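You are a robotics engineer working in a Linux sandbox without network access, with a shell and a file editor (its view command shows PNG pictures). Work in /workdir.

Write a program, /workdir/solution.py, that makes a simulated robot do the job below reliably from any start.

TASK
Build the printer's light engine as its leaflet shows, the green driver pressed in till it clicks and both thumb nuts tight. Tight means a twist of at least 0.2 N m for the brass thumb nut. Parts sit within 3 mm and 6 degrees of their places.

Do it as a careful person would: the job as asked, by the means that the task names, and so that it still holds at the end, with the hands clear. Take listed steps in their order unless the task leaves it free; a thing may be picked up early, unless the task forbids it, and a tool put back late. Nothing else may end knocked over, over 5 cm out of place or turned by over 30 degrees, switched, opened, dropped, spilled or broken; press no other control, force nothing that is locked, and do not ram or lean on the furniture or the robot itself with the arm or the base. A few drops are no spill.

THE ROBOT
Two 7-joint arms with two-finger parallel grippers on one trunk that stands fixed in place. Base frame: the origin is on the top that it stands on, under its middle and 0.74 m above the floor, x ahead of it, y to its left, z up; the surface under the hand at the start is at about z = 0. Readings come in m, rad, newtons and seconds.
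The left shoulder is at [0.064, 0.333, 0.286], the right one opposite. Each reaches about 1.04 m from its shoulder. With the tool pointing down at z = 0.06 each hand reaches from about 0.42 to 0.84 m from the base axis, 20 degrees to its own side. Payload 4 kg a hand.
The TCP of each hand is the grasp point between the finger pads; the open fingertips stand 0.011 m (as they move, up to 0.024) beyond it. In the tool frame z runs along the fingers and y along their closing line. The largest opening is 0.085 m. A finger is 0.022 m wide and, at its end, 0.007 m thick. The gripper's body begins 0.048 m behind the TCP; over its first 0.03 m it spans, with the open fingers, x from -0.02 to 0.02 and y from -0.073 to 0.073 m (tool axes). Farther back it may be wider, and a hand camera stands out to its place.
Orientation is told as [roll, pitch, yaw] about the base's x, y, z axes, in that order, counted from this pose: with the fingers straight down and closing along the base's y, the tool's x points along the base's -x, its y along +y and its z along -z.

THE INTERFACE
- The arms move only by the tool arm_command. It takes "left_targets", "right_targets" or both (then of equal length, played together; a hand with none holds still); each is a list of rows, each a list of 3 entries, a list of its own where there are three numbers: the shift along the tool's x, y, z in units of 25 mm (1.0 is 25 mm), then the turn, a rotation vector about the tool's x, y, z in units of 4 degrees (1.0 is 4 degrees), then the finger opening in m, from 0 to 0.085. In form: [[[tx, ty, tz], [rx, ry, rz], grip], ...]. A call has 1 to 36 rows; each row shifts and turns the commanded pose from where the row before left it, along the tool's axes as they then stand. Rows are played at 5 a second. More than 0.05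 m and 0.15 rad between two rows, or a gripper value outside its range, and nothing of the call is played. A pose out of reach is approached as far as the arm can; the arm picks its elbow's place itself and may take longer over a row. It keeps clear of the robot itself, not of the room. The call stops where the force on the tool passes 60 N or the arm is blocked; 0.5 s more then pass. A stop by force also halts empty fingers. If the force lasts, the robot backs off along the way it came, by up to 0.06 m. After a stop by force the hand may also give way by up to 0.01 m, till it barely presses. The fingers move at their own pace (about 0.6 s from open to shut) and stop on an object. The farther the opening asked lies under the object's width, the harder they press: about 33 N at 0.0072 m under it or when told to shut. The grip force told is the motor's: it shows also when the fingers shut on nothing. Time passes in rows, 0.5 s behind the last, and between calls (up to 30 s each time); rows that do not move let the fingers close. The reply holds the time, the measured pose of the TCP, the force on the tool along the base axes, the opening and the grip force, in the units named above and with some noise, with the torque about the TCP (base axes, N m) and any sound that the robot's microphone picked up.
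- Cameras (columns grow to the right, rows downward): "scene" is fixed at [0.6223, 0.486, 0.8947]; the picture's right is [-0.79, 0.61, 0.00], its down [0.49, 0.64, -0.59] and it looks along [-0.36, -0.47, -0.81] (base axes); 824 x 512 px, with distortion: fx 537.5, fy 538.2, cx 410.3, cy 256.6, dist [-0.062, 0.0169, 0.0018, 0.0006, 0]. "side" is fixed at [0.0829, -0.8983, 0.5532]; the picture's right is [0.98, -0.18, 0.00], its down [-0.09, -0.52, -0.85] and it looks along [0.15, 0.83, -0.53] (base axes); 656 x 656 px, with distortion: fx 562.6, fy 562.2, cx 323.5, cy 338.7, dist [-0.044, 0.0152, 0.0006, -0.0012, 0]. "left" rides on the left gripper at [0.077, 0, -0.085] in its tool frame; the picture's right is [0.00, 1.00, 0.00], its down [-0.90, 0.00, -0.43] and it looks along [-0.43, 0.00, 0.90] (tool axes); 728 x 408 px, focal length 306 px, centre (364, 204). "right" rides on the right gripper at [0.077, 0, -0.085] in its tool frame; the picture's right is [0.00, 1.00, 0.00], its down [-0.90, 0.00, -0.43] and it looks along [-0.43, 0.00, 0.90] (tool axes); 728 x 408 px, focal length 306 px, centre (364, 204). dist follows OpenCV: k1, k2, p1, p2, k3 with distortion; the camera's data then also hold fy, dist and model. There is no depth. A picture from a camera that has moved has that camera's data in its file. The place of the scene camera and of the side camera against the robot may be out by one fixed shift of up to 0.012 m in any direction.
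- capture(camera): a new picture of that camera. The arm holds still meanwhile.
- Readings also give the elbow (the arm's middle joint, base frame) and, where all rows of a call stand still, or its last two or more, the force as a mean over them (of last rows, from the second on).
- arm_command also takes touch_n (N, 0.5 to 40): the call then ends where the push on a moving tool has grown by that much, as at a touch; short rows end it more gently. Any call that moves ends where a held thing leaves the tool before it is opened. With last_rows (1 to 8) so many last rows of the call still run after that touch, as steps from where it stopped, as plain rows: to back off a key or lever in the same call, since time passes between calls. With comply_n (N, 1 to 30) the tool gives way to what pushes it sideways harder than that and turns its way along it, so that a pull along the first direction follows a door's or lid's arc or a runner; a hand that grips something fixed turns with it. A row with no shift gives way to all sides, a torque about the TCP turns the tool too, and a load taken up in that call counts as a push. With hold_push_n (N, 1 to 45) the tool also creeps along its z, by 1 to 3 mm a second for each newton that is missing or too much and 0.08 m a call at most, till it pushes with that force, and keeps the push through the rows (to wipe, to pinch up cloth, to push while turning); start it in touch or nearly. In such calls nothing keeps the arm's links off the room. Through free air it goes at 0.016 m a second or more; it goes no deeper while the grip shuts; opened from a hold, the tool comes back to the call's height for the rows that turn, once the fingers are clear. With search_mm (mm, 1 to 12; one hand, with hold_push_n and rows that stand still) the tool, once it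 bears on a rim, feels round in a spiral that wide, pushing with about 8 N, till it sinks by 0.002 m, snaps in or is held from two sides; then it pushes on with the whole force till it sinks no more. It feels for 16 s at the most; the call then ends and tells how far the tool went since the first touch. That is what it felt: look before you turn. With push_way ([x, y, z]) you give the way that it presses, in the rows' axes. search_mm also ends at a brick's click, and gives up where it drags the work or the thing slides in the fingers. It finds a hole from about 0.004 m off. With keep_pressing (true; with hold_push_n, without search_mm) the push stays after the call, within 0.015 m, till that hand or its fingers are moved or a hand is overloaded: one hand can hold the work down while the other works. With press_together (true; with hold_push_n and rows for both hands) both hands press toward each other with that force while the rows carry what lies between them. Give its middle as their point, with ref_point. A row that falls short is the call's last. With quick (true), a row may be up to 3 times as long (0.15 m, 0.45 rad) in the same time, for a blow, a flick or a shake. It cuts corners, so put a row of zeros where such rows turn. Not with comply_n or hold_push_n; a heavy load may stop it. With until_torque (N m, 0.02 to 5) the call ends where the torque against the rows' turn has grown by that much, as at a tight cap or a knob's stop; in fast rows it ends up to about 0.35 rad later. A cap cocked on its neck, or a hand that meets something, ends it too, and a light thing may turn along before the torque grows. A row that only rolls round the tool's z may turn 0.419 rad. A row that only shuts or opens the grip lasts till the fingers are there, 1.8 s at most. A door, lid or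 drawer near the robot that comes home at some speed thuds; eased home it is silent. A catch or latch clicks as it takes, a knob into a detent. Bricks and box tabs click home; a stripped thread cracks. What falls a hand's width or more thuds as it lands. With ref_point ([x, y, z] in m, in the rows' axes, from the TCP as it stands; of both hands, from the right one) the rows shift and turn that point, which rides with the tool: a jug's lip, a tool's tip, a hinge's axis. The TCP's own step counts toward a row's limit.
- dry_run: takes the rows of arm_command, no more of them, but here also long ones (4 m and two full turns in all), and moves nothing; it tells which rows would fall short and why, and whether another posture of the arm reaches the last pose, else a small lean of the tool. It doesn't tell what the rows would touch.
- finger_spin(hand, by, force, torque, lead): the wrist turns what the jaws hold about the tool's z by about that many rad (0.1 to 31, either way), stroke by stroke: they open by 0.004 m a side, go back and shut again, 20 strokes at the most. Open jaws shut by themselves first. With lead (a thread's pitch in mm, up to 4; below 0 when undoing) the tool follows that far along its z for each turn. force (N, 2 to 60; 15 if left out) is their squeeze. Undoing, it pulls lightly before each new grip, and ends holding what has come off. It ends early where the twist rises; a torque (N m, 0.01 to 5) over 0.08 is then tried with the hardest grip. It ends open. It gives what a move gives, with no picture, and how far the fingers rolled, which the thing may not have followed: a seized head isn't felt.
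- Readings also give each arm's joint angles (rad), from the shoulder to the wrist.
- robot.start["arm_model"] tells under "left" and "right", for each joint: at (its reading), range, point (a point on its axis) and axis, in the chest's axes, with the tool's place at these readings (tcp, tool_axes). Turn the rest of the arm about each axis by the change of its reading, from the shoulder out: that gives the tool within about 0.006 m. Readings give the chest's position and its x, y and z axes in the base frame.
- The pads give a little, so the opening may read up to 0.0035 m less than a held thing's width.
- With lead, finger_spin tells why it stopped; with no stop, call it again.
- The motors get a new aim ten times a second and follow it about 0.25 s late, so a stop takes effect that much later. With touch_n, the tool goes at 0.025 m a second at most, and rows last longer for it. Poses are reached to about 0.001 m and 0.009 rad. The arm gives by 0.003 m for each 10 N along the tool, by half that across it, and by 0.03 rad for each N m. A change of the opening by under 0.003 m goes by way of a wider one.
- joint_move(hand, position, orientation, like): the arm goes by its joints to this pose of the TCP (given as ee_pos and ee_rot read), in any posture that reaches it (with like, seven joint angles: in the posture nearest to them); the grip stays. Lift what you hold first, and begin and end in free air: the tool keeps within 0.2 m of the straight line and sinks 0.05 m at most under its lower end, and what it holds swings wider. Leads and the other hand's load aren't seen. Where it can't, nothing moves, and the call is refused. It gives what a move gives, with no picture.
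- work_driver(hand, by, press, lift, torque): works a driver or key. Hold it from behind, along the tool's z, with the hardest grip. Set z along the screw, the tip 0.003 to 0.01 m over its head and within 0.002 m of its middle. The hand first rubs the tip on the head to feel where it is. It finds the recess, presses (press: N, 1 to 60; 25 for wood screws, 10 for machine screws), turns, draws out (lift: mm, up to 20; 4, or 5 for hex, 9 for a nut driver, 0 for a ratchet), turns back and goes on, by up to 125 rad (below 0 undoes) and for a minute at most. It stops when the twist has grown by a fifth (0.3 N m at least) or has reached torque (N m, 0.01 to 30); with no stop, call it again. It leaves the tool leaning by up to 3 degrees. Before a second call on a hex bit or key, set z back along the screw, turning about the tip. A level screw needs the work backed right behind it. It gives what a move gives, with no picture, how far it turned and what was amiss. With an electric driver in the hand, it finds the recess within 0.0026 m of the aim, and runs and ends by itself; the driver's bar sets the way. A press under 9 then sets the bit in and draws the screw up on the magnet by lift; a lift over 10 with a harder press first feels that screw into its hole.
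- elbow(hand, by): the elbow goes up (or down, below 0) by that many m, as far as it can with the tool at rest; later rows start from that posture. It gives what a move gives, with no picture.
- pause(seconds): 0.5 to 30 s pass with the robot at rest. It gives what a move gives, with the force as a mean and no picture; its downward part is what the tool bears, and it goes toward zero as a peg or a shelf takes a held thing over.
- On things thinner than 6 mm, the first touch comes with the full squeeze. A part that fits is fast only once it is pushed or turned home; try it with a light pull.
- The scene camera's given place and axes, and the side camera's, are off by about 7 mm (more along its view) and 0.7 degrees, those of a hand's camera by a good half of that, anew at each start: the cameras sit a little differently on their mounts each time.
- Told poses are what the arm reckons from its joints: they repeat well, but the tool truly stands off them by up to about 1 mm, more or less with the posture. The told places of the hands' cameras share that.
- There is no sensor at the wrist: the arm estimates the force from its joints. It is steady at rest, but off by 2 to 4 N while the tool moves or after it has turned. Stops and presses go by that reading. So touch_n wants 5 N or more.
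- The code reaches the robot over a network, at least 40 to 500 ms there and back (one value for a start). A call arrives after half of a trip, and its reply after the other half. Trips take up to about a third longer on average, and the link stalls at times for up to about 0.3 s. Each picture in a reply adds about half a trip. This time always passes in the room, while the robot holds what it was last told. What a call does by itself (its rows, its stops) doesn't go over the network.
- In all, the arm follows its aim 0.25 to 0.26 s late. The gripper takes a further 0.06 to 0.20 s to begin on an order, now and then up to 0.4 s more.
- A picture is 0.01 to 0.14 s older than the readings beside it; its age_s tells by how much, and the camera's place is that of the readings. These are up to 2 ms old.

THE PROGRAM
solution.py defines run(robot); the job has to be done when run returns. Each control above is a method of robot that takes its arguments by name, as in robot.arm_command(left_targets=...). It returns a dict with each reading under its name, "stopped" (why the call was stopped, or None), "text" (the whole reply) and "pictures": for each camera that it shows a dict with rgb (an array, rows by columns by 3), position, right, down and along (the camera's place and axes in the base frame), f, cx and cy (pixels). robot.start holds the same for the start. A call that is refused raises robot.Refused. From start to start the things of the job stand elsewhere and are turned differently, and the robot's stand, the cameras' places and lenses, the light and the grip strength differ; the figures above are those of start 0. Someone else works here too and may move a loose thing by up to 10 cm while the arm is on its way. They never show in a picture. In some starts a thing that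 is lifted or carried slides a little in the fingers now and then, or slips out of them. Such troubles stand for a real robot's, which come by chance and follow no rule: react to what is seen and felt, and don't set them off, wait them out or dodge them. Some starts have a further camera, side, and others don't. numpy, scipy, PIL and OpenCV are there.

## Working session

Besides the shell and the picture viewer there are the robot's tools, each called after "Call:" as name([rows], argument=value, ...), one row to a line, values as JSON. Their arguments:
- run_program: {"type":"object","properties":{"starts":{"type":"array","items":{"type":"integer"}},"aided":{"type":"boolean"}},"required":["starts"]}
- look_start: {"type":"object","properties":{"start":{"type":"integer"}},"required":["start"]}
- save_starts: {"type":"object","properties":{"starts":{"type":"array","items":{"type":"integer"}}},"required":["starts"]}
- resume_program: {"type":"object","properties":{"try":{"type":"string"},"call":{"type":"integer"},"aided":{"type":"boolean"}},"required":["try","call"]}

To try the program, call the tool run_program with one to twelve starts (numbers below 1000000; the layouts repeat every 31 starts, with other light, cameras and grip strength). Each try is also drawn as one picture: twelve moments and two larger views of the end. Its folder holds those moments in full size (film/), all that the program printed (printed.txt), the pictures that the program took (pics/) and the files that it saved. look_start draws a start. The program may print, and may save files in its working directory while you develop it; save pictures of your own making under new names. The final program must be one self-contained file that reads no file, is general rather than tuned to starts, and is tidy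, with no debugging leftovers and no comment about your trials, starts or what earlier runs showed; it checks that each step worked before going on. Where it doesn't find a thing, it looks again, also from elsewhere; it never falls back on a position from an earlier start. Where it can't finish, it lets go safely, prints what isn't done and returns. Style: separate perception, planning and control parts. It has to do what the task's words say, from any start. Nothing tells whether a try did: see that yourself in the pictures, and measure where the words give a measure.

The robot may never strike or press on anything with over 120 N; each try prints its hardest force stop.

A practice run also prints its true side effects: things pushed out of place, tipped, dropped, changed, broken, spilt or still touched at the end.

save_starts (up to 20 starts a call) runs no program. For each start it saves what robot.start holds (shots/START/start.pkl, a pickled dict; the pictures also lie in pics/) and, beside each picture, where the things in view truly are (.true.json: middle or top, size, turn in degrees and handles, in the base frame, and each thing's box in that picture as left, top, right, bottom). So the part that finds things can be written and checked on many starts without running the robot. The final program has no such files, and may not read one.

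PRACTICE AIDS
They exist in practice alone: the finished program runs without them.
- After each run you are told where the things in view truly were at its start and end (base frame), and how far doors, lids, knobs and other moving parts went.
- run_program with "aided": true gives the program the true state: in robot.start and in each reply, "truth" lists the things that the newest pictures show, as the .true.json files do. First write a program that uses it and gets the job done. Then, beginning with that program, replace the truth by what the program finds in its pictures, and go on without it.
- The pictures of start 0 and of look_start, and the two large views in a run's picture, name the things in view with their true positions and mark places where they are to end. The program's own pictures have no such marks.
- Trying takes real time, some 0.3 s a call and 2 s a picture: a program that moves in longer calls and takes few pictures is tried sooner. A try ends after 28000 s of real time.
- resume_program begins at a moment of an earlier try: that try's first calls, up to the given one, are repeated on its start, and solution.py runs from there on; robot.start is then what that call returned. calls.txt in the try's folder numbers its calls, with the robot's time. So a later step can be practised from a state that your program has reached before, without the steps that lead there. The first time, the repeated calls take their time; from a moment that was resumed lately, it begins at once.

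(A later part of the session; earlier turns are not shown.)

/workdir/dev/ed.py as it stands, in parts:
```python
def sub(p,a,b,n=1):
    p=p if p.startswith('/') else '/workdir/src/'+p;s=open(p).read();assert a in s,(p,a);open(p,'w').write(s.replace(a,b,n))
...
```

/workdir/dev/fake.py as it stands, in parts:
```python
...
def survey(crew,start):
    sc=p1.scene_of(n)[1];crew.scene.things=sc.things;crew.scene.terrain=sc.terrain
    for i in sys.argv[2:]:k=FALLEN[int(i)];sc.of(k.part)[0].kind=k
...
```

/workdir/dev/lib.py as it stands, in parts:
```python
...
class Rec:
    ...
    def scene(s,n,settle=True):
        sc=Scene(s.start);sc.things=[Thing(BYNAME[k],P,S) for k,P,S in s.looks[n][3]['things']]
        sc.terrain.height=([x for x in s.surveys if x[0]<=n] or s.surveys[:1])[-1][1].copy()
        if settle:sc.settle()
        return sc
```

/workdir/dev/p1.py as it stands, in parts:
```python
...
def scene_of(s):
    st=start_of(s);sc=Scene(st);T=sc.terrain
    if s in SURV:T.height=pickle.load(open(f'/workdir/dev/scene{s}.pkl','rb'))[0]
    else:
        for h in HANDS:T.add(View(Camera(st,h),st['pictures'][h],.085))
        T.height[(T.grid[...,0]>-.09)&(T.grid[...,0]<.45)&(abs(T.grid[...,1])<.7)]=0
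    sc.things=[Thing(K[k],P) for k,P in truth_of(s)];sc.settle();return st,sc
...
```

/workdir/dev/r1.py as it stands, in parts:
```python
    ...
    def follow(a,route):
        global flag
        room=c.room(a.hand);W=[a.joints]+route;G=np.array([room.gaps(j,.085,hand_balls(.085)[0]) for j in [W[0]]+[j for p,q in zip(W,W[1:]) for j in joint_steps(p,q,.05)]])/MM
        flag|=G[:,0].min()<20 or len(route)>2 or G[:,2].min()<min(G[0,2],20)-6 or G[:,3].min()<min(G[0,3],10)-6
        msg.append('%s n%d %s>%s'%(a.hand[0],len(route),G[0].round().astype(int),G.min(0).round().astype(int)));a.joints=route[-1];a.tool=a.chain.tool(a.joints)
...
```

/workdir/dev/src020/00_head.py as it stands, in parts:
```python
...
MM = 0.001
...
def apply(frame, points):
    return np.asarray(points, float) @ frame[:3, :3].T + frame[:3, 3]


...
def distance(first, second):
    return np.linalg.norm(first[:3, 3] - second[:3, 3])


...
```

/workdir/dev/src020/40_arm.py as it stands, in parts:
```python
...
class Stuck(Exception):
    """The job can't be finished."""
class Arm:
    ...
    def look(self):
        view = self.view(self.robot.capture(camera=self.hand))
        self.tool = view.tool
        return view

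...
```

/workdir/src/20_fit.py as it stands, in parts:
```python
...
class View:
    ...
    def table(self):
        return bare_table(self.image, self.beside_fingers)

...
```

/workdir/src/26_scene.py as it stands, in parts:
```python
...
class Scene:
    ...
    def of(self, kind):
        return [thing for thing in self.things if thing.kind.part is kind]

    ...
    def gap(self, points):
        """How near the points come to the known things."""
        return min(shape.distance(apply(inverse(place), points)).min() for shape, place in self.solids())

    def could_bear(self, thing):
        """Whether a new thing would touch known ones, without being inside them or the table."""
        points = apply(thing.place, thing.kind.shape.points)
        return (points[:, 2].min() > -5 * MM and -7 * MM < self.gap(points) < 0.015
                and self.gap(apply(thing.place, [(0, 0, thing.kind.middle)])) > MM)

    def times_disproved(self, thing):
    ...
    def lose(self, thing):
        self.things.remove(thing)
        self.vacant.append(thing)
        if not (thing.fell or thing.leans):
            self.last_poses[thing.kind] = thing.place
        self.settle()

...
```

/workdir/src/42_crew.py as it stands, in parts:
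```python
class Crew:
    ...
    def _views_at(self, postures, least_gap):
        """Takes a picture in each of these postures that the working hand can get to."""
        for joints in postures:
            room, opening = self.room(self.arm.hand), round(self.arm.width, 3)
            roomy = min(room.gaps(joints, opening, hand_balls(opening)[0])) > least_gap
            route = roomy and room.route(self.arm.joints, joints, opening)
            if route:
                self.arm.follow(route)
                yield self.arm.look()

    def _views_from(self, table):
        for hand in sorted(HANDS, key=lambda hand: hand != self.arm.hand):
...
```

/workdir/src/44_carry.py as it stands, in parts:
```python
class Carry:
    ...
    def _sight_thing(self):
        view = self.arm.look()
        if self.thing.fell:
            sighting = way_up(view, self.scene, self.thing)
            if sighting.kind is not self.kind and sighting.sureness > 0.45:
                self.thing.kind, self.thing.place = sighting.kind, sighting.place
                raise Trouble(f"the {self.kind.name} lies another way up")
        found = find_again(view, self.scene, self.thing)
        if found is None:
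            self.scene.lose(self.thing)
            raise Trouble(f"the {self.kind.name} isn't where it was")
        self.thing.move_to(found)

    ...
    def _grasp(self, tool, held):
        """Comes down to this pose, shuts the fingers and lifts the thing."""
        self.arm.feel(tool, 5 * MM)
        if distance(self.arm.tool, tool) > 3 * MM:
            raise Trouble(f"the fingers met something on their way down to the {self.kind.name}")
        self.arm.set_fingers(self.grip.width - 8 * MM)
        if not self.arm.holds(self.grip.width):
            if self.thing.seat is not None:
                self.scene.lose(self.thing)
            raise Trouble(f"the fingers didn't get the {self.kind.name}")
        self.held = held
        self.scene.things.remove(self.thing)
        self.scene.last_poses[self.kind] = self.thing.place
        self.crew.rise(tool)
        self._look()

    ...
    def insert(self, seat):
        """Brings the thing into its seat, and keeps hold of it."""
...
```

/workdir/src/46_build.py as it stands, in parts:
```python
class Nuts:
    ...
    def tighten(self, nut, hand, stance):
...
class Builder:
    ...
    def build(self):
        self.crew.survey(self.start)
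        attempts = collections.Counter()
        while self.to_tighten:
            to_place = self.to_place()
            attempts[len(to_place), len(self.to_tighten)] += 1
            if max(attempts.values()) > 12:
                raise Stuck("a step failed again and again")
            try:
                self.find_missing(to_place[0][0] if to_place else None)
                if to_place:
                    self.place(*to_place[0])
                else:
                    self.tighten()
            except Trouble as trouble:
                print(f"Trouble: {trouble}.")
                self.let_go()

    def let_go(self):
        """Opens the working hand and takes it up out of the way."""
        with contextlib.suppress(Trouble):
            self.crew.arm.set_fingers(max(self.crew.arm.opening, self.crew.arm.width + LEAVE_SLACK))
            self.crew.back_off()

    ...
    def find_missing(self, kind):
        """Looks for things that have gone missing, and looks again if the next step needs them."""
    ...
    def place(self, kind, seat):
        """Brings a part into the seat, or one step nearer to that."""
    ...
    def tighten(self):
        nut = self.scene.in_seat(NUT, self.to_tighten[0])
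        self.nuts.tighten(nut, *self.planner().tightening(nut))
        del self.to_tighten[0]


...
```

View /workdir/v/a.png

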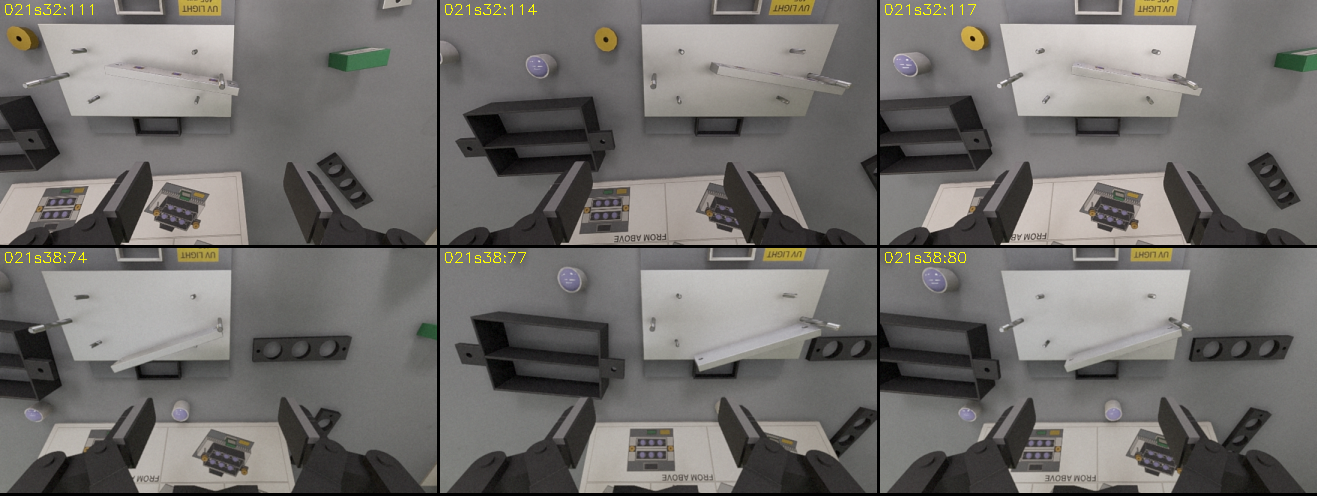

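```bash
cd /workdir && cat src/15_things.py src/24_find.py
```

```text
def fingertip(width):
    """How far the fingertips stand beyond the TCP at this opening."""
    return np.sqrt(0.0575 ** 2 - (width / 2 - 0.0057) ** 2) - 0.033


def finger_shape(width):
    shape, tip, half = Shape(), fingertip(width) / MM, width / 2 / MM
    for side in (-1, 1):
        shape.solid(0, side * (half + 3.7), tip - 37.5, tip, 22, 7.4)
        shape.solid(0, side * (half + 11), tip - 45, tip - 3, 15, 9)
        shape.solid(0, side * (half + 9), tip - 70, tip - 36, 30, 18)
        shape.solid(0, side * (half + 28), tip - 70, tip - 42, 30, 30)
    return shape.solid(0, 0, -80, -36, 40, 146)


def pad_shape():
    """The edges of the fully opened pads."""
    shape = Shape(1)
    for side in (-1, 1):
        for x, y in ((-11, 42.8), (11, 42.8), (11, 49.4)):
            shape.line((x, side * y, -26), (x, side * y, 6.7))
        shape.line((-7, side * 42.7, 10.9), (7, side * 42.7, 10.9))
        shape.line((10, side * 43.9, 9), (10, side * 49, 9))
        shape.line((11, side * 44.2, -26.5), (11, side * 49.5, -26.5))
    return shape


def sink_shape():
    shape = Shape()
    shape.solid(0, 0, 0, 6, 220, 194).rectangle(0, 0, 6, 220.1, 194)
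    shape.solid(0, 0, 0, 34, 215.1, 109.7).rectangle(0, 0, 34, 215.1, 109.7)
    for side in (-1, 1):
        shape.cylinder(side * 64, 28, 34, 53, 5).cylinder(side * 64, -28, 34, 53, 5)
        shape.cylinder(side * 94, 0, 34, 88, 6)
    shape.walls(0, -78, 6, 18, 52.8, 24.8, 1.5).rectangle(0, -78, 16.7, 46.6, 18.6)
    shape.walls(0, 79.4, 6, 16.8, 67.9, 32.6, 1.5).rectangle(0, 79.4, 15.5, 62, 26.4)
    return shape.rectangle(-68, -78, 6.2, 50.2, 24.1)


def bar_shape():
    shape = Shape(2).box(0, 0, 0, 8.3, 142, 31.8).rectangle(0, 0, 8.5, 116.7, 28.2)
    for x in (-42, 0, 42):
        shape.rectangle(x, 0, 9.2, 10.2, 10.2)
    return shape.circle(-64, 0, 8.3, 6).circle(64, 0, 8.3, 6)


def holder_shape():
    shape = Shape(2).box(0, 0, 0, 10, 142, 36)
    for x in (-42, 0, 42):
        shape.circle(x, 0, 10, 28.65)
    return shape.circle(-64, 0, 10, 5.6).circle(64, 0, 10, 5.6)


def lens_shape():
    shape = Shape(1.5).cylinder(0, 0, 2.9, 23.8, 28)
    return shape.circle(0, 0, 2.9, 28).circle(0, 0, 23.8, 28.1).circle(0, 0, 23.8, 24.9)


def fan_shape():
    return Shape(2).box(0, 0, 0.6, 60, 59.5, 24.7)


def driver_shape():
    shape = Shape(2).box(0, 0, 2, 41.1, 46, 18)
    for side in (-9, 9):
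        label = [(-20.1, side, 16.9), (20.1, side, 16.9), (20.1, side, 37.1), (-20.1, side, 37.1)]
        for start, end in zip(label, label[1:] + label[:1]):
            shape.line(start, end)
    return shape


def hood_shape():
    shape = Shape(3).walls(0, 0, 0, 44.6, 154.3, 104.1, 2.7).solid(0, 0, 4.8, 44.8, 150, 3)
    shape.rectangle(0, 0, 44.6, 148.8, 98.6).rectangle(0, 0, 0.2, 148.8, 98.6)
    for side in (-1, 1):
        for z in (4.8, 44.8):
            shape.line((-72, side * 1.5, z), (72, side * 1.5, z))
        shape.solid(side * 92.5, 0, 38, 44.8, 31, 27.7).circle(side * 94, 0, 44.8, 7.4)
        for z in (38, 44.8):
            shape.line((side * 108, -13.85, z), (side * 108, 13.85, z))
            for y in (-13.85, 13.85):
                shape.line((side * 78, y, z), (side * 108, y, z))
    return shape


def nut_shape():
    shape = Shape(1.5).cylinder(0, 0, 4.5, 15.2, 26.5)
    return shape.circle(0, 0, 4.5, 26.5).circle(0, 0, 15.2, 26.5).circle(0, 0, 15.2, 5.9)


def fallen_lens_shape():
    shape = lens_shape().cylinder(0, 0, 23.8, 26, 21).cylinder(0, 0, 26, 28.2, 13)
    return shape.cylinder(0, 0, 0, 2.4, 24).circle(0, 0, 0, 24.2)


def fallen_nut_shape():
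    return nut_shape().cylinder(0, 0, 0, 4.5, 13).circle(0, 0, 0, 13).circle(0, 0, 0, 5.9)


@dataclasses.dataclass(eq=False)
class Patch:
    """Some spots of a part, and the least and the most of their shade against the table's."""

    spots: np.ndarray
    colour: tuple
    facing: tuple = (0, 0, 1)


@dataclasses.dataclass(eq=False)
class Kind:
    """What the leaflet and the parts themselves tell of one kind of part, standing or fallen over."""

    name: str
    shape: Shape
    top: float            # the height of the outline that it shows from above
    patches: list
    holds: tuple = ()     # ways to hold it: turn in degrees; width, fingertip height and offset in mm
    seats: tuple = ()     # its places on the heat sink
    hover: float = 0.0    # the height over its seat at which it is still free
    proud: float = 0.0    # and at which it rests till it is pressed or screwed home
    sides: int = 2        # how often it looks the same in a full turn
    righted: "Kind" = None      # if it has fallen over: its kind after a quarter turn back up
    lying: np.ndarray = None    # and the pose of that in its own frame

    @property
    def round(self):
        return self.sides > 4

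    @property
    def middle(self):
        return (self.shape.points[:, 2].min() + self.shape.points[:, 2].max()) / 2

    @property
    def part(self):
        return self.righted.part if self.righted else self


def patch(colour, xs, ys, zs, facing=(0, 0, 1)):
    return Patch(lattice(xs, ys, zs) * MM, colour, facing)


def seats(xs, ys, z):
    return tuple(pose(x * MM, y * MM, z * MM) for y in ys for x in xs)


def tipped(kind, shape, middle, roll, height, top, patches, holds, sides=1):
    """The kind tipped over toward x and rolled about x, till its middle is at this height."""
    lying = twist((0, 0, height * MM), (roll * DEG, 0, 0)) @ twist(turn=(0, 90 * DEG, 0)) @ pose(z=-middle * MM)
    holds = [(turn + half, *measures) for turn, *measures in holds for half in (0, 180)]
    return Kind(kind.name, TurnedShape(shape, lying), top * MM, patches, holds,
                sides=sides, righted=kind, lying=lying)


WHITE = (0.15, -0.04, -0.1), (0.9, 0.07, 0.04)
PALE = (-0.8, -0.04, -0.2), (0.9, 0.1, 0.04)
BLACK = (-1.8, -0.06, -0.09), (-0.25, 0.08, 0.08)
VIOLET = (-0.3, -0.02, 0.14), (0.45, 0.1, 0.35)
LILAC = (-0.7, -0.04, 0.08), (0.5, 0.1, 0.35)
GREEN = (-0.5, -0.9, -0.6), (0.4, -0.25, -0.15)
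BRASS = (-1.3, 0.0, -1.3), (0.9, 0.35, -0.25)

PADS = pad_shape()
ROBOT_FEET = (Shape().cylinder(60, 330, 0, 200, 96).cylinder(60, -330, 0, 200, 96)
              .cylinder(0, 0, 0, 95, 96).solid(-24, 0, 90, 120, 192, 68))
SINK = Kind("heat sink", sink_shape(), 0.034, [patch(WHITE, (-102, -86, 86, 102), (-48, -26, 26, 48), [34])],
            sides=1)
BAR = Kind("lamp bar", bar_shape(), 0.0085, [patch(WHITE, (-54, -21, 21, 54), (-8, 0, 8), [8])],
           [(0, 32, 2, x) for x in (0, 25, -25)], seats([0], (28, -28), 34), hover=0.023)
HOLDER = Kind("lens holder", holder_shape(), 0.01, [patch(BLACK, (-60, -21, 21, 60), (-11, 11), [10])],
              [(0, 36, 2, x) for x in (0, 25, -25)], seats([0], (28, -28), 43), hover=0.015)
LENS = Kind("lens", lens_shape(), 0.024, [patch(VIOLET, (-5, 0, 5), (-5, 0, 5), [26])],
            [(0, 28, 12, 0)], seats((0, -42, 42), (28, -28), 43.7), hover=0.014, sides=18)
FAN = Kind("fan", fan_shape(), 0.06, [patch(BLACK, (-20, 0, 20), [0], (25, 40, 55))],
           [(0, 25, 40, 0), (90, 59.5, 40, 0)], seats([0], [79.5], 6), hover=0.015)
DRIVER = Kind("driver", driver_shape(), 0.041, [patch(GREEN, (-16, -8, 0, 8, 16), (-3, 3), [39])],
              [(90, 46, 22, 0), (0, 18, 29, 0)], seats([0], [-78], 6), hover=0.016, proud=0.004)
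HOOD = Kind("hood", hood_shape(), 0.045, [patch(BLACK, (-102, -83, 83, 102), (-8, 0, 8), [44])],
            [(0, 3, 30, -21), (0, 3, 30, 21)], seats([0], [0], 34), hover=0.020)
NUT = Kind("thumb nut", nut_shape(), 0.015, [patch(BRASS, (-7, -5, 5, 7), (-5, 5), [14])],
           [(0, 26.5, 4, 0)], seats((94, -94), [0], 79), hover=0.012, proud=0.007, sides=18)
STEPS = (BAR, HOLDER, LENS, FAN, DRIVER, HOOD, NUT)

LYING_LENS = tipped(LENS, fallen_lens_shape(), middle=12, roll=90, height=14, top=14,
                    holds=[(0, 28, 2, 0), (90, 29, 3, 2.5)],
                    patches=[patch(WHITE, (-3, 1, 5), (-4, 0, 4), [27]),
                             patch(LILAC, [14], (-3, 0, 3), (16, 19), facing=(1, 0, 0.15)),
                             patch(PALE, [-12], (-3, 0, 3), (12, 16), facing=(-1, 0, -0.15))])
LYING_NUT = tipped(NUT, fallen_nut_shape(), middle=10, roll=90, height=13.3, top=13.3,
                   holds=[(0, 26.5, 2, 0), (90, 15, 3, -2.5)], patches=[patch(BRASS, (-2, 0, 2), (-5, 0, 5), [20])])
FALLEN = (
    tipped(FAN, FAN.shape, middle=30, roll=90, height=12.4, top=24.7, sides=4,
           holds=[(0, 59.5, 2, 0), (90, 59.5, 2, 0)], patches=[patch(BLACK, (-27, -20, 20, 27), (-28, 28), [25])]),
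    tipped(DRIVER, DRIVER.shape, middle=21, roll=90, height=9, top=18, holds=[(0, 46, 2, 0), (90, 42, 2, 0)],
           patches=[patch(GREEN, (-15, -9), (-16, -8, 0, 8, 16), [18]), patch(PALE, (0, 12), (-14, 0, 14), [18])]),
    tipped(DRIVER, DRIVER.shape, middle=21, roll=0, height=23, top=46,
           holds=[(0, 18, 14, 0)], patches=[patch(GREEN, (-14, -7, 0, 7, 14), (-3, 3), [45])]),
    LYING_LENS,
    tipped(LYING_LENS, LYING_LENS.shape, middle=14, roll=0, height=17, top=26, sides=18,
           holds=[(0, 28, 5, -2), (90, 28, 16, 0)], patches=[patch(WHITE, (-5, 0, 5), (-5, 0, 5), [29])]),
    LYING_NUT,
    tipped(LYING_NUT, LYING_NUT.shape, middle=13.3, roll=0, height=5.2, top=10.7, sides=18,
           holds=[(0, 26.5, 1.5, -3.5)], patches=[patch(BRASS, (-8, -6, 6, 8), (-6, 6), [10])]),
)


def ways_up(part):
    return [kind for kind in STEPS + FALLEN if kind.part is part]


def edge_field(image, blur):
    """Each pixel's edge as a vector, up to 1 long, at twice the angle of its normal."""
    logs = np.log(cv2.GaussianBlur(image, (0, 0), blur) + 20)
    right, down = cv2.Sobel(logs, -1, 1, 0) / 8, cv2.Sobel(logs, -1, 0, 1) / 8
    field = doubled(np.stack([right, down], axis=-1)).mean(axis=2)
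    return field / (np.linalg.norm(field, axis=2, keepdims=True) + 0.03 ** 2)


def doubled(vectors):
    x, y = vectors[..., 0], vectors[..., 1]
    return np.stack([x * x - y * y, 2 * x * y], axis=-1)


def shift_merits(view, shape, place, shifts, hiders):
    """How well each shift, in the base frame, brings the shape's edges onto the picture's."""
    trace = Trace(view, shape, place, hiders, 1)
    points = apply(inverse(view.pose), apply(place, trace.points[::2]) + shifts[:, None])
    pixels = np.clip(np.round(view.pixels(points)).astype(int), 0, view.size - 1)
    return (view.edges[pixels[..., 1], pixels[..., 0]] * doubled(trace.across[::2])).sum(axis=(1, 2))


def best_shifts(view, shape, place, shifts, count, hiders=()):
    return shifts[np.argsort(-shift_merits(view, shape, place, shifts, hiders))[:count]]


def best_guesses(views, kind, places, shifts, hiders):
    """Those few of the poses that, with the best of the shifts, bring the edges best onto the pictures'."""
    found = []
    for place in places:
        merits = sum(shift_merits(view, kind.shape, place, shifts, hiders) for view in views)
        shifted = twist(shifts[merits.argmax()]) @ place
        found.append((shifted, merits.max() * colour_match(views[0], kind, shifted, hiders)))
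    return [shifted for shifted, _ in sorted(found, key=lambda one: -one[1])[:3]]


def best_turns(view, kind, place, hiders):
    steps, yaws = np.linspace(-9 * MM, 9 * MM, 13), np.arange(0, 360 / kind.sides - 10, 12) * DEG
    return best_guesses([view], kind, [place @ pose(yaw=yaw) for yaw in yaws], lattice(steps, steps, [0]), hiders)


def best_leans(views, kind, place, hiders):
    """A few poses near this one, leaning any way, and nearer to the first camera or farther from it."""
    middle = place @ pose(z=kind.middle)
    steps, ray = np.linspace(-7.5 * MM, 7.5 * MM, 11), unit(middle[:3, 3] - views[0].pose[:3, 3])
    shifts = lattice(steps, steps, 2 * steps) @ [(1, 0, 0), (0, 1, 0), ray]
    angles = np.clip(6 * MM / np.abs(kind.shape.points[:, 1::-1]).max(axis=0), 0.1, 0.3)
    places = [middle @ twist(turn=lean) @ pose(z=-kind.middle)
              for lean in lattice(*np.outer(angles, range(-2, 3)), [0])]
    return best_guesses(views, kind, places, shifts, hiders)


def find_pads(view):
    """Sets the camera's place on the hand by where the open fingers show in its picture."""
    fits = [fit([view], PADS, twist(shift) @ view.tool, [MM, MM, MM, 0, 0, 0])
            for shift in best_shifts(view, PADS, view.tool, lattice(*[np.arange(-13, 14) * MM] * 3), 8)]
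    seeming, _ = best_fit(fits)
    view.camera.error = inverse(MOUNT) @ inverse(seeming) @ view.pose


def colour_match(view, kind, place, hiders=()):
    """From 0 to 1: how well the colour at this place suits the kind, as far as it shows."""
    misfit, eye = 0, (inverse(place) @ view.pose)[:3, 3]
    hiders = view.in_the_way(hiders, kind.shape, place)
    for one in kind.patches:
        spots = apply(place, one.spots)
        spots = spots[view.shows(view.beside_fingers, spots) & ((eye - one.spots) @ one.facing > 0)]
        for shape, where in hiders:
            spots = spots[~shape.hides(apply(inverse(where), spots), (inverse(where) @ view.pose)[:3, 3], 2 * MM)]
        if len(spots) >= 3:
            colours = view.sample(view.pixels(apply(inverse(view.pose), spots))[None])[0]
            seen = np.median(shade(colours), axis=0) - view.table_shade
            misfit += (((seen - np.clip(seen, *one.colour)) / (0.2, 0.06, 0.06)) ** 2).sum()
    return np.exp(-misfit)


@functools.lru_cache(maxsize=None)
def top_patterns(kind):
    """The cell size, and for each turn the edge field of the kind's top face."""
    shape = kind.shape
    cell = 1.5 * MM if shape.radius < 0.07 else 2.5 * MM
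    top = (shape.points[:, 2] > kind.top - 1.2 * MM) & (np.abs(shape.tangents[:, 2]) < 0.5)
    half = int(np.linalg.norm(shape.points[top, :2], axis=1).max() / cell) + 2
    patterns = []
    for yaw in np.linspace(0, np.pi, 1 if kind.round else int(1.2 * half), endpoint=False):
        pattern = np.zeros((2 * half + 1, 2 * half + 1, 2), np.float32)
        cells = np.round(apply(pose(yaw=yaw), shape.points[top])[:, :2] / cell).astype(int) + half
        normals = apply(pose(yaw=yaw + np.pi / 2), shape.tangents[top])
        np.add.at(pattern, tuple(cells.T), doubled(normals[:, 1::-1]) / top.sum())
        patterns.append((yaw, pattern))
    return cell, half, patterns


def likely_places(view, kind, low, high, count, hiders, level=0):
    """Poses between the two corners at which the picture shows something like the kind's top."""
    cell, half, patterns = top_patterns(kind)
    grid = np.moveaxis(np.indices(np.int32((high - low) / cell) + 2 * half + 1), 0, -1)
    grid = np.dstack([low + (grid - half) * cell, np.full(grid.shape[:2], level + kind.top)])
    field = edge_field(view.sample(view.pixels(apply(inverse(view.pose), grid))), 0.8)
    field *= view.shows(view.beside_fingers, grid)[..., None]
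    merit, turn = -1, 0
    for yaw, pattern in patterns:
        match = cv2.matchTemplate(field, pattern, cv2.TM_CCORR)
        merit, turn = np.maximum(merit, match), np.where(match > merit, yaw, turn)
    peaks = np.argwhere((merit == ndimage.maximum_filter(merit, 7)) & (merit > 0.12))
    peaks = sorted(map(tuple, peaks), key=merit.__getitem__, reverse=True)[:40 * count]
    ends = (0, np.pi) if kind.sides == 1 else (0,)
    places = [pose(*(low + np.multiply(peak, cell)), level, turn[peak] + end) for peak in peaks for end in ends]
    suited = (place for place in places if colour_match(view, kind, place, hiders) > 0.3)
    return itertools.islice(suited, count * len(ends))


def on_table(kind, spread=3 * MM):
    """How far the pose of a thing that stands on the table may be off."""
    return [spread, spread, 0.3 * MM, 0, 0, 0 if kind.round else spread / 0.05]


class Sighting:
    """Something in one picture that may be a thing of this kind, standing on the table."""

    def __init__(self, view, kind, guess, hiders):
        self.view, self.kind = view, kind
        fits = [fit([view], kind.shape, start, on_table(kind), hiders)
                for start in (best_turns(view, kind, guess, hiders) if kind.righted else [guess])]
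        place, suited = best_fit((place, agreed * colour_match(view, kind, place, hiders)) for place, agreed in fits)
        trace = Trace(view, kind.shape, place, hiders, 1)
        self.sureness = suited * min(trace.share / 0.7, 1)
        self.explained = (suited - 0.25) * trace.length.sum()
        self.top = inverse(view.pose) @ raised(place, kind.top)
        self.place = self.place_if((0, 0, 0))

    def place_if(self, turn):
        """Where it stands if the camera is turned about the fingers by this much."""
        camera = self.view.tool @ twist(turn=turn) @ MOUNT @ self.view.camera.error
        top = camera @ self.top
        ray = top[:3, 3] - camera[:3, 3]
        x, y, _ = camera[:3, 3] + ray * (self.kind.top - camera[2, 3]) / ray[2]
        return pose(x, y, 0, heading(top))


def sightings_in(view, kind, low, high, hiders=()):
    """What the picture shows of this kind between the two corners, the surest first."""
    guesses = likely_places(view, kind, low, high, len(kind.seats) + 4, hiders)
    kept = []
    for sighting in sorted((Sighting(view, kind, guess, hiders) for guess in guesses),
                           key=lambda sighting: -sighting.sureness):
        if sighting.sureness > 0.3 and not overlaps(kind, sighting.place,
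                                                    [(kind.shape, other.place) for other in kept]):
            kept.append(sighting)
    return kept


def overlaps(kind, place, solids):
    """Whether, seen from above, a thing there would reach into the bounds of one of the solids."""
    points = apply(place, kind.shape.points * 0.7)
    for shape, where in solids:
        reach = np.abs(shape.points[shape.points[:, 2] < 0.02, :2]).max(axis=0)
        if (np.abs(apply(inverse(where), points)[:, :2]) < reach).all(axis=1).any():
            return True
    return False


def aim_cameras(cameras, groups):
    """Turns the cameras about the fingers so that the sightings in each group fall together."""
    def scatter(turns):
        turn = dict(zip(cameras, turns.reshape(-1, 3)))
        places = [np.array([one.place_if(turn[one.view.camera])[:2, 3] for one in group]) for group in groups]
        return np.concatenate([turns / 0.01] + [(xy - xy.mean(axis=0)).ravel() / (0.7 * MM) for xy in places])

    turns = least_squares(scatter, np.zeros(3 * len(cameras)), loss="soft_l1", x_scale=0.01).x
    for camera, turn in zip(cameras, turns.reshape(-1, 3)):
        camera.error = inverse(MOUNT) @ twist(turn=turn) @ MOUNT @ camera.error
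```

```bash
cd /workdir && cat dev/ed.py && cat dev/mk.sh && cp -r src dev/src021 && cat > /tmp/e1.py <<'EOF'
import sys; sys.path.insert(0,'/workdir/dev')
from ed import *
sub('42_crew', '''            if route:
                self.arm.follow(route)
                yield self.arm.look()
''', '''            if route:
                with contextlib.suppress(Trouble):
                    self.arm.follow(route)
                yield self.arm.look()
''')
sub('42_crew', '''Takes a picture in each of these postures that the working hand can get to.''', '''Takes a picture in each of these postures, as far as the working hand can get there.''')
sub('44_carry', '''            if self.thing.seat is not None:
                self.scene.lose(self.thing)
            raise''', '''            self.scene.lose(self.thing)
            raise''')
sub('26_scene', '''        """Whether a new thing would touch known ones, without being inside them or the table."""
        points = apply(thing.place, thing.kind.shape.points)
        return (points[:, 2].min() > -5 * MM and -7 * MM < self.gap(points) < 0.015
                and self.gap(apply(thing.place, [(0, 0, thing.kind.middle)])) > MM)
''', '''        """Whether a new thing would touch known ones, without being one of them, or inside them or the table."""
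        points = apply(thing.place, thing.kind.shape.points)
        return (points[:, 2].min() > -5 * MM and -7 * MM < self.gap(points) < 0.015
                and self.gap(apply(thing.place, [(0, 0, thing.kind.middle)])) > MM
                and all(distance(thing.place, other.place) > 0.018 for other in self.of(thing.kind.part)))
''')
sub('46_build', '''        self.crew.survey(self.start)
        attempts = collections.Counter()
        while self.to_tighten:
            to_place = self.to_place()
            attempts[len(to_place), len(self.to_tighten)] += 1
            if max(attempts.values()) > 12:
                raise Stuck("a step failed again and again")
            try:
                self.find_missing(to_place[0][0] if to_place else None)
                if to_place:
                    self.place(*to_place[0])
                else:
                    self.tighten()
            except Trouble as trouble:
                print(f"Trouble: {trouble}.")
                self.let_go()
''', '''        attempts, troubles = collections.Counter(), collections.Counter()
        while self.to_tighten:
            step = len(self.to_place()), len(self.to_tighten)
            attempts[step] += 1
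            if attempts[step] > 14 or max(troubles.values(), default=0) > 3:
                raise Stuck("a step failed again and again")
            try:
                self.go_on()
            except Trouble as trouble:
                print(f"Trouble: {trouble}.")
                troubles[step, str(trouble)] += 1
                self.let_go()

    def go_on(self):
        if not self.scene.things:
            self.crew.survey(self.start)
        kind, seat = next(iter(self.to_place()), (None, None))
        self.find_missing(kind)
        if kind:
            self.place(kind, seat)
        else:
            self.tighten()
''')
EOF
python3 /tmp/e1.py && dev/mk.sh dev/wrap.py && sed -n 1,30p dev/fake.py | cut -c1-200
```

```text
def sub(p,a,b,n=1):
    p=p if p.startswith('/') else '/workdir/src/'+p;s=open(p).read();assert a in s,(p,a);open(p,'w').write(s.replace(a,b,n))
def between(p,a,b,new):
    p='/workdir/src/'+p;s=open(p).read();i=s.index(a);j=s.index(b,i) if b else len(s);open(p,'w').write(s[:i]+new+s[j:])
#!/bin/bash
cd /workdir; cat src/*.py "$@" > solution.py; python3 -m pyflakes solution.py 2>/dev/null; python3 -c "import ast;ast.parse(open('solution.py').read())"; wc -l solution.pyTraceback (most recent call last):
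  File "/tmp/e1.py", line 3, in <module>
    sub('42_crew', '''            if route:
    ~~~^^^^^^^^^^^^^^^^^^^^^^^^^^^^^^^^^^^^
                    self.arm.follow(route)
                    ^^^^^^^^^^^^^^^^^^^^^^
    ...<4 lines>...
                    yield self.arm.look()
                    ^^^^^^^^^^^^^^^^^^^^^
    ''')
    ^^^^
  File "/workdir/dev/ed.py", line 2, in sub
    p=p if p.startswith('/') else '/workdir/src/'+p;s=open(p).read();assert a in s,(p,a);open(p,'w').write(s.replace(a,b,n))
                                                      ~~~~^^^
FileNotFoundError: [Errno 2] No such file or directory: '/workdir/src/42_crew'
```

```bash
cd /workdir && cat > dev/ed.py <<'EOF'
def _p(p):
    p=p if p.startswith('/') else '/workdir/src/'+p
    return p if p.endswith('.py') else p+'.py'
def sub(p,a,b,n=1):
    p=_p(p);s=open(p).read();assert a in s,(p,a);open(p,'w').write(s.replace(a,b,n))
def between(p,a,b,new):
    p=_p(p);s=open(p).read();i=s.index(a);j=s.index(b,i) if b else len(s);open(p,'w').write(s[:i]+new+s[j:])
EOF
python3 /tmp/e1.py && dev/mk.sh dev/wrap.py && cat dev/fake.py | cut -c1-220; cd dev; timeout 500 python3 fake.py 62 | tail -5
```

```text
2302 solution.py
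"""control-flow smoke test: kinematic robot, perception stubbed.  fake.py START [fallen index ...]"""
import sys,lib,p1
from lib import *
G=lib.__dict__;ST={}
class Fake:
    class Refused(Exception):pass
    def __init__(s,n):s.start=start_of(n);s.r=dict(s.start,stopped=None,text='');s.ch={h:Chain(s.start,h) for h in HANDS};s.n=0
    def put(s,h,T,q=None):
        s.r=dict(s.r,stopped=None,text='');s.n+=1;s.r[h+'_ee_pos']=T[:3,3];s.r[h+'_ee_rot']=Rotation.from_matrix((T@TOOL_DOWN)[:3,:3]).as_euler('xyz')
        q=s.ch[h].posture(T) if q is None else q
        if q is not None:s.r[h+'_joint angles']=q
        return s.r
    def joint_move(s,hand,position,orientation,like):return s.put(hand,s.ch[hand].tool(like),like)
    def arm_command(s,**k):
        json.dumps(k);h='left' if 'left_targets' in k else 'right';rows=k[h+'_targets'];T=told_tool(s.r,h);assert 1<=len(rows)<=36,len(rows)
        for a,b,g in rows:
            a=np.array(a)*.025;b=np.array(b)*4*DEG;assert np.linalg.norm(a)<=.05 and np.linalg.norm(b)<=(.15 if a.any() or b[:2].any() else .419),(a,b);T=T@twist(a,b)
        c=ST.get('c');shut=c and g<c.grip.width and abs(g+8*MM-c.grip.width)<6*MM
        if 'touch_n' in k and shut:T=raised(T,.003)
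        r=s.put(h,T);r[h+'_grip_width']=c.grip.width if shut else g
        if 'hold_push_n' in k:r['text']='snap'
        return r
    def finger_spin(s,hand,by,force,torque,lead):
        T=told_tool(s.r,hand);key=tuple(np.round(apply(inverse(ST['b'].scene.sink.place),T[:3,3])[:1]/.05));d=ST.get(key,0);by2=min(by,39.5-d);ST[key]=d+by2
        r=s.put(hand,T@pose(yaw=by2));r[hand+'_grip_width']=.04;r['fingers rolled']=by2+.1
        if by2<by and torque<.3:r['stopped']='torque asked for'
        print('%.0f/%.2f'%(T[2,3]/MM,torque),end=' ');return r
    def pause(s,seconds):return s.r
    def capture(s,camera):return s.r
class V:
    def __init__(s,arm):s.tool=arm.tool;s.pose=arm.tool@MOUNT
Arm.look=lambda a:V(a)
G.update(way_up=lambda v,s,t:t,find_again=lambda v,s,t,*a:t.place,find_held=lambda v,k,h,*a:h,is_seated=lambda *a:True,find_near=lambda v,k,P,*a:(P,1))
def spy(cls,key):
    f=cls.__init__
    def g(s,*a):f(s,*a);ST[key]=s
    cls.__init__=g
spy(Carry,'c');spy(Builder,'b')
def survey(crew,start):
    sc=p1.scene_of(n)[1];crew.scene.things=sc.things;crew.scene.terrain=sc.terrain
    for i in sys.argv[2:]:k=FALLEN[int(i)];sc.of(k.part)[0].kind=k
Crew.survey=survey
n=int(sys.argv[1]);F=Fake(n);t=time.time();run(F);print(F.n,'calls %.0fs'%(time.time()-t))
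113/0.20 113/0.20 112/0.20 112/0.20 111/0.20 111/0.20 110/0.20 110/0.20 109/0.20 109/0.20 113/0.20 113/0.20 112/0.20 112/0.20 111/0.20 111/0.20 110/0.20 110/0.20 109/0.20 109/0.20 109/0.33 109/0.33 108/0.33 108/0.33 107/0.33 107/0.33 107/0.33 107/0.27 109/0.33 109/0.33 108/0.33 108/0.33 107/0.33 107/0.33 107/0.33 107/0.27 107/0.33 107/0.33 107/0.27 The light engine is built.
283 calls 18s
```

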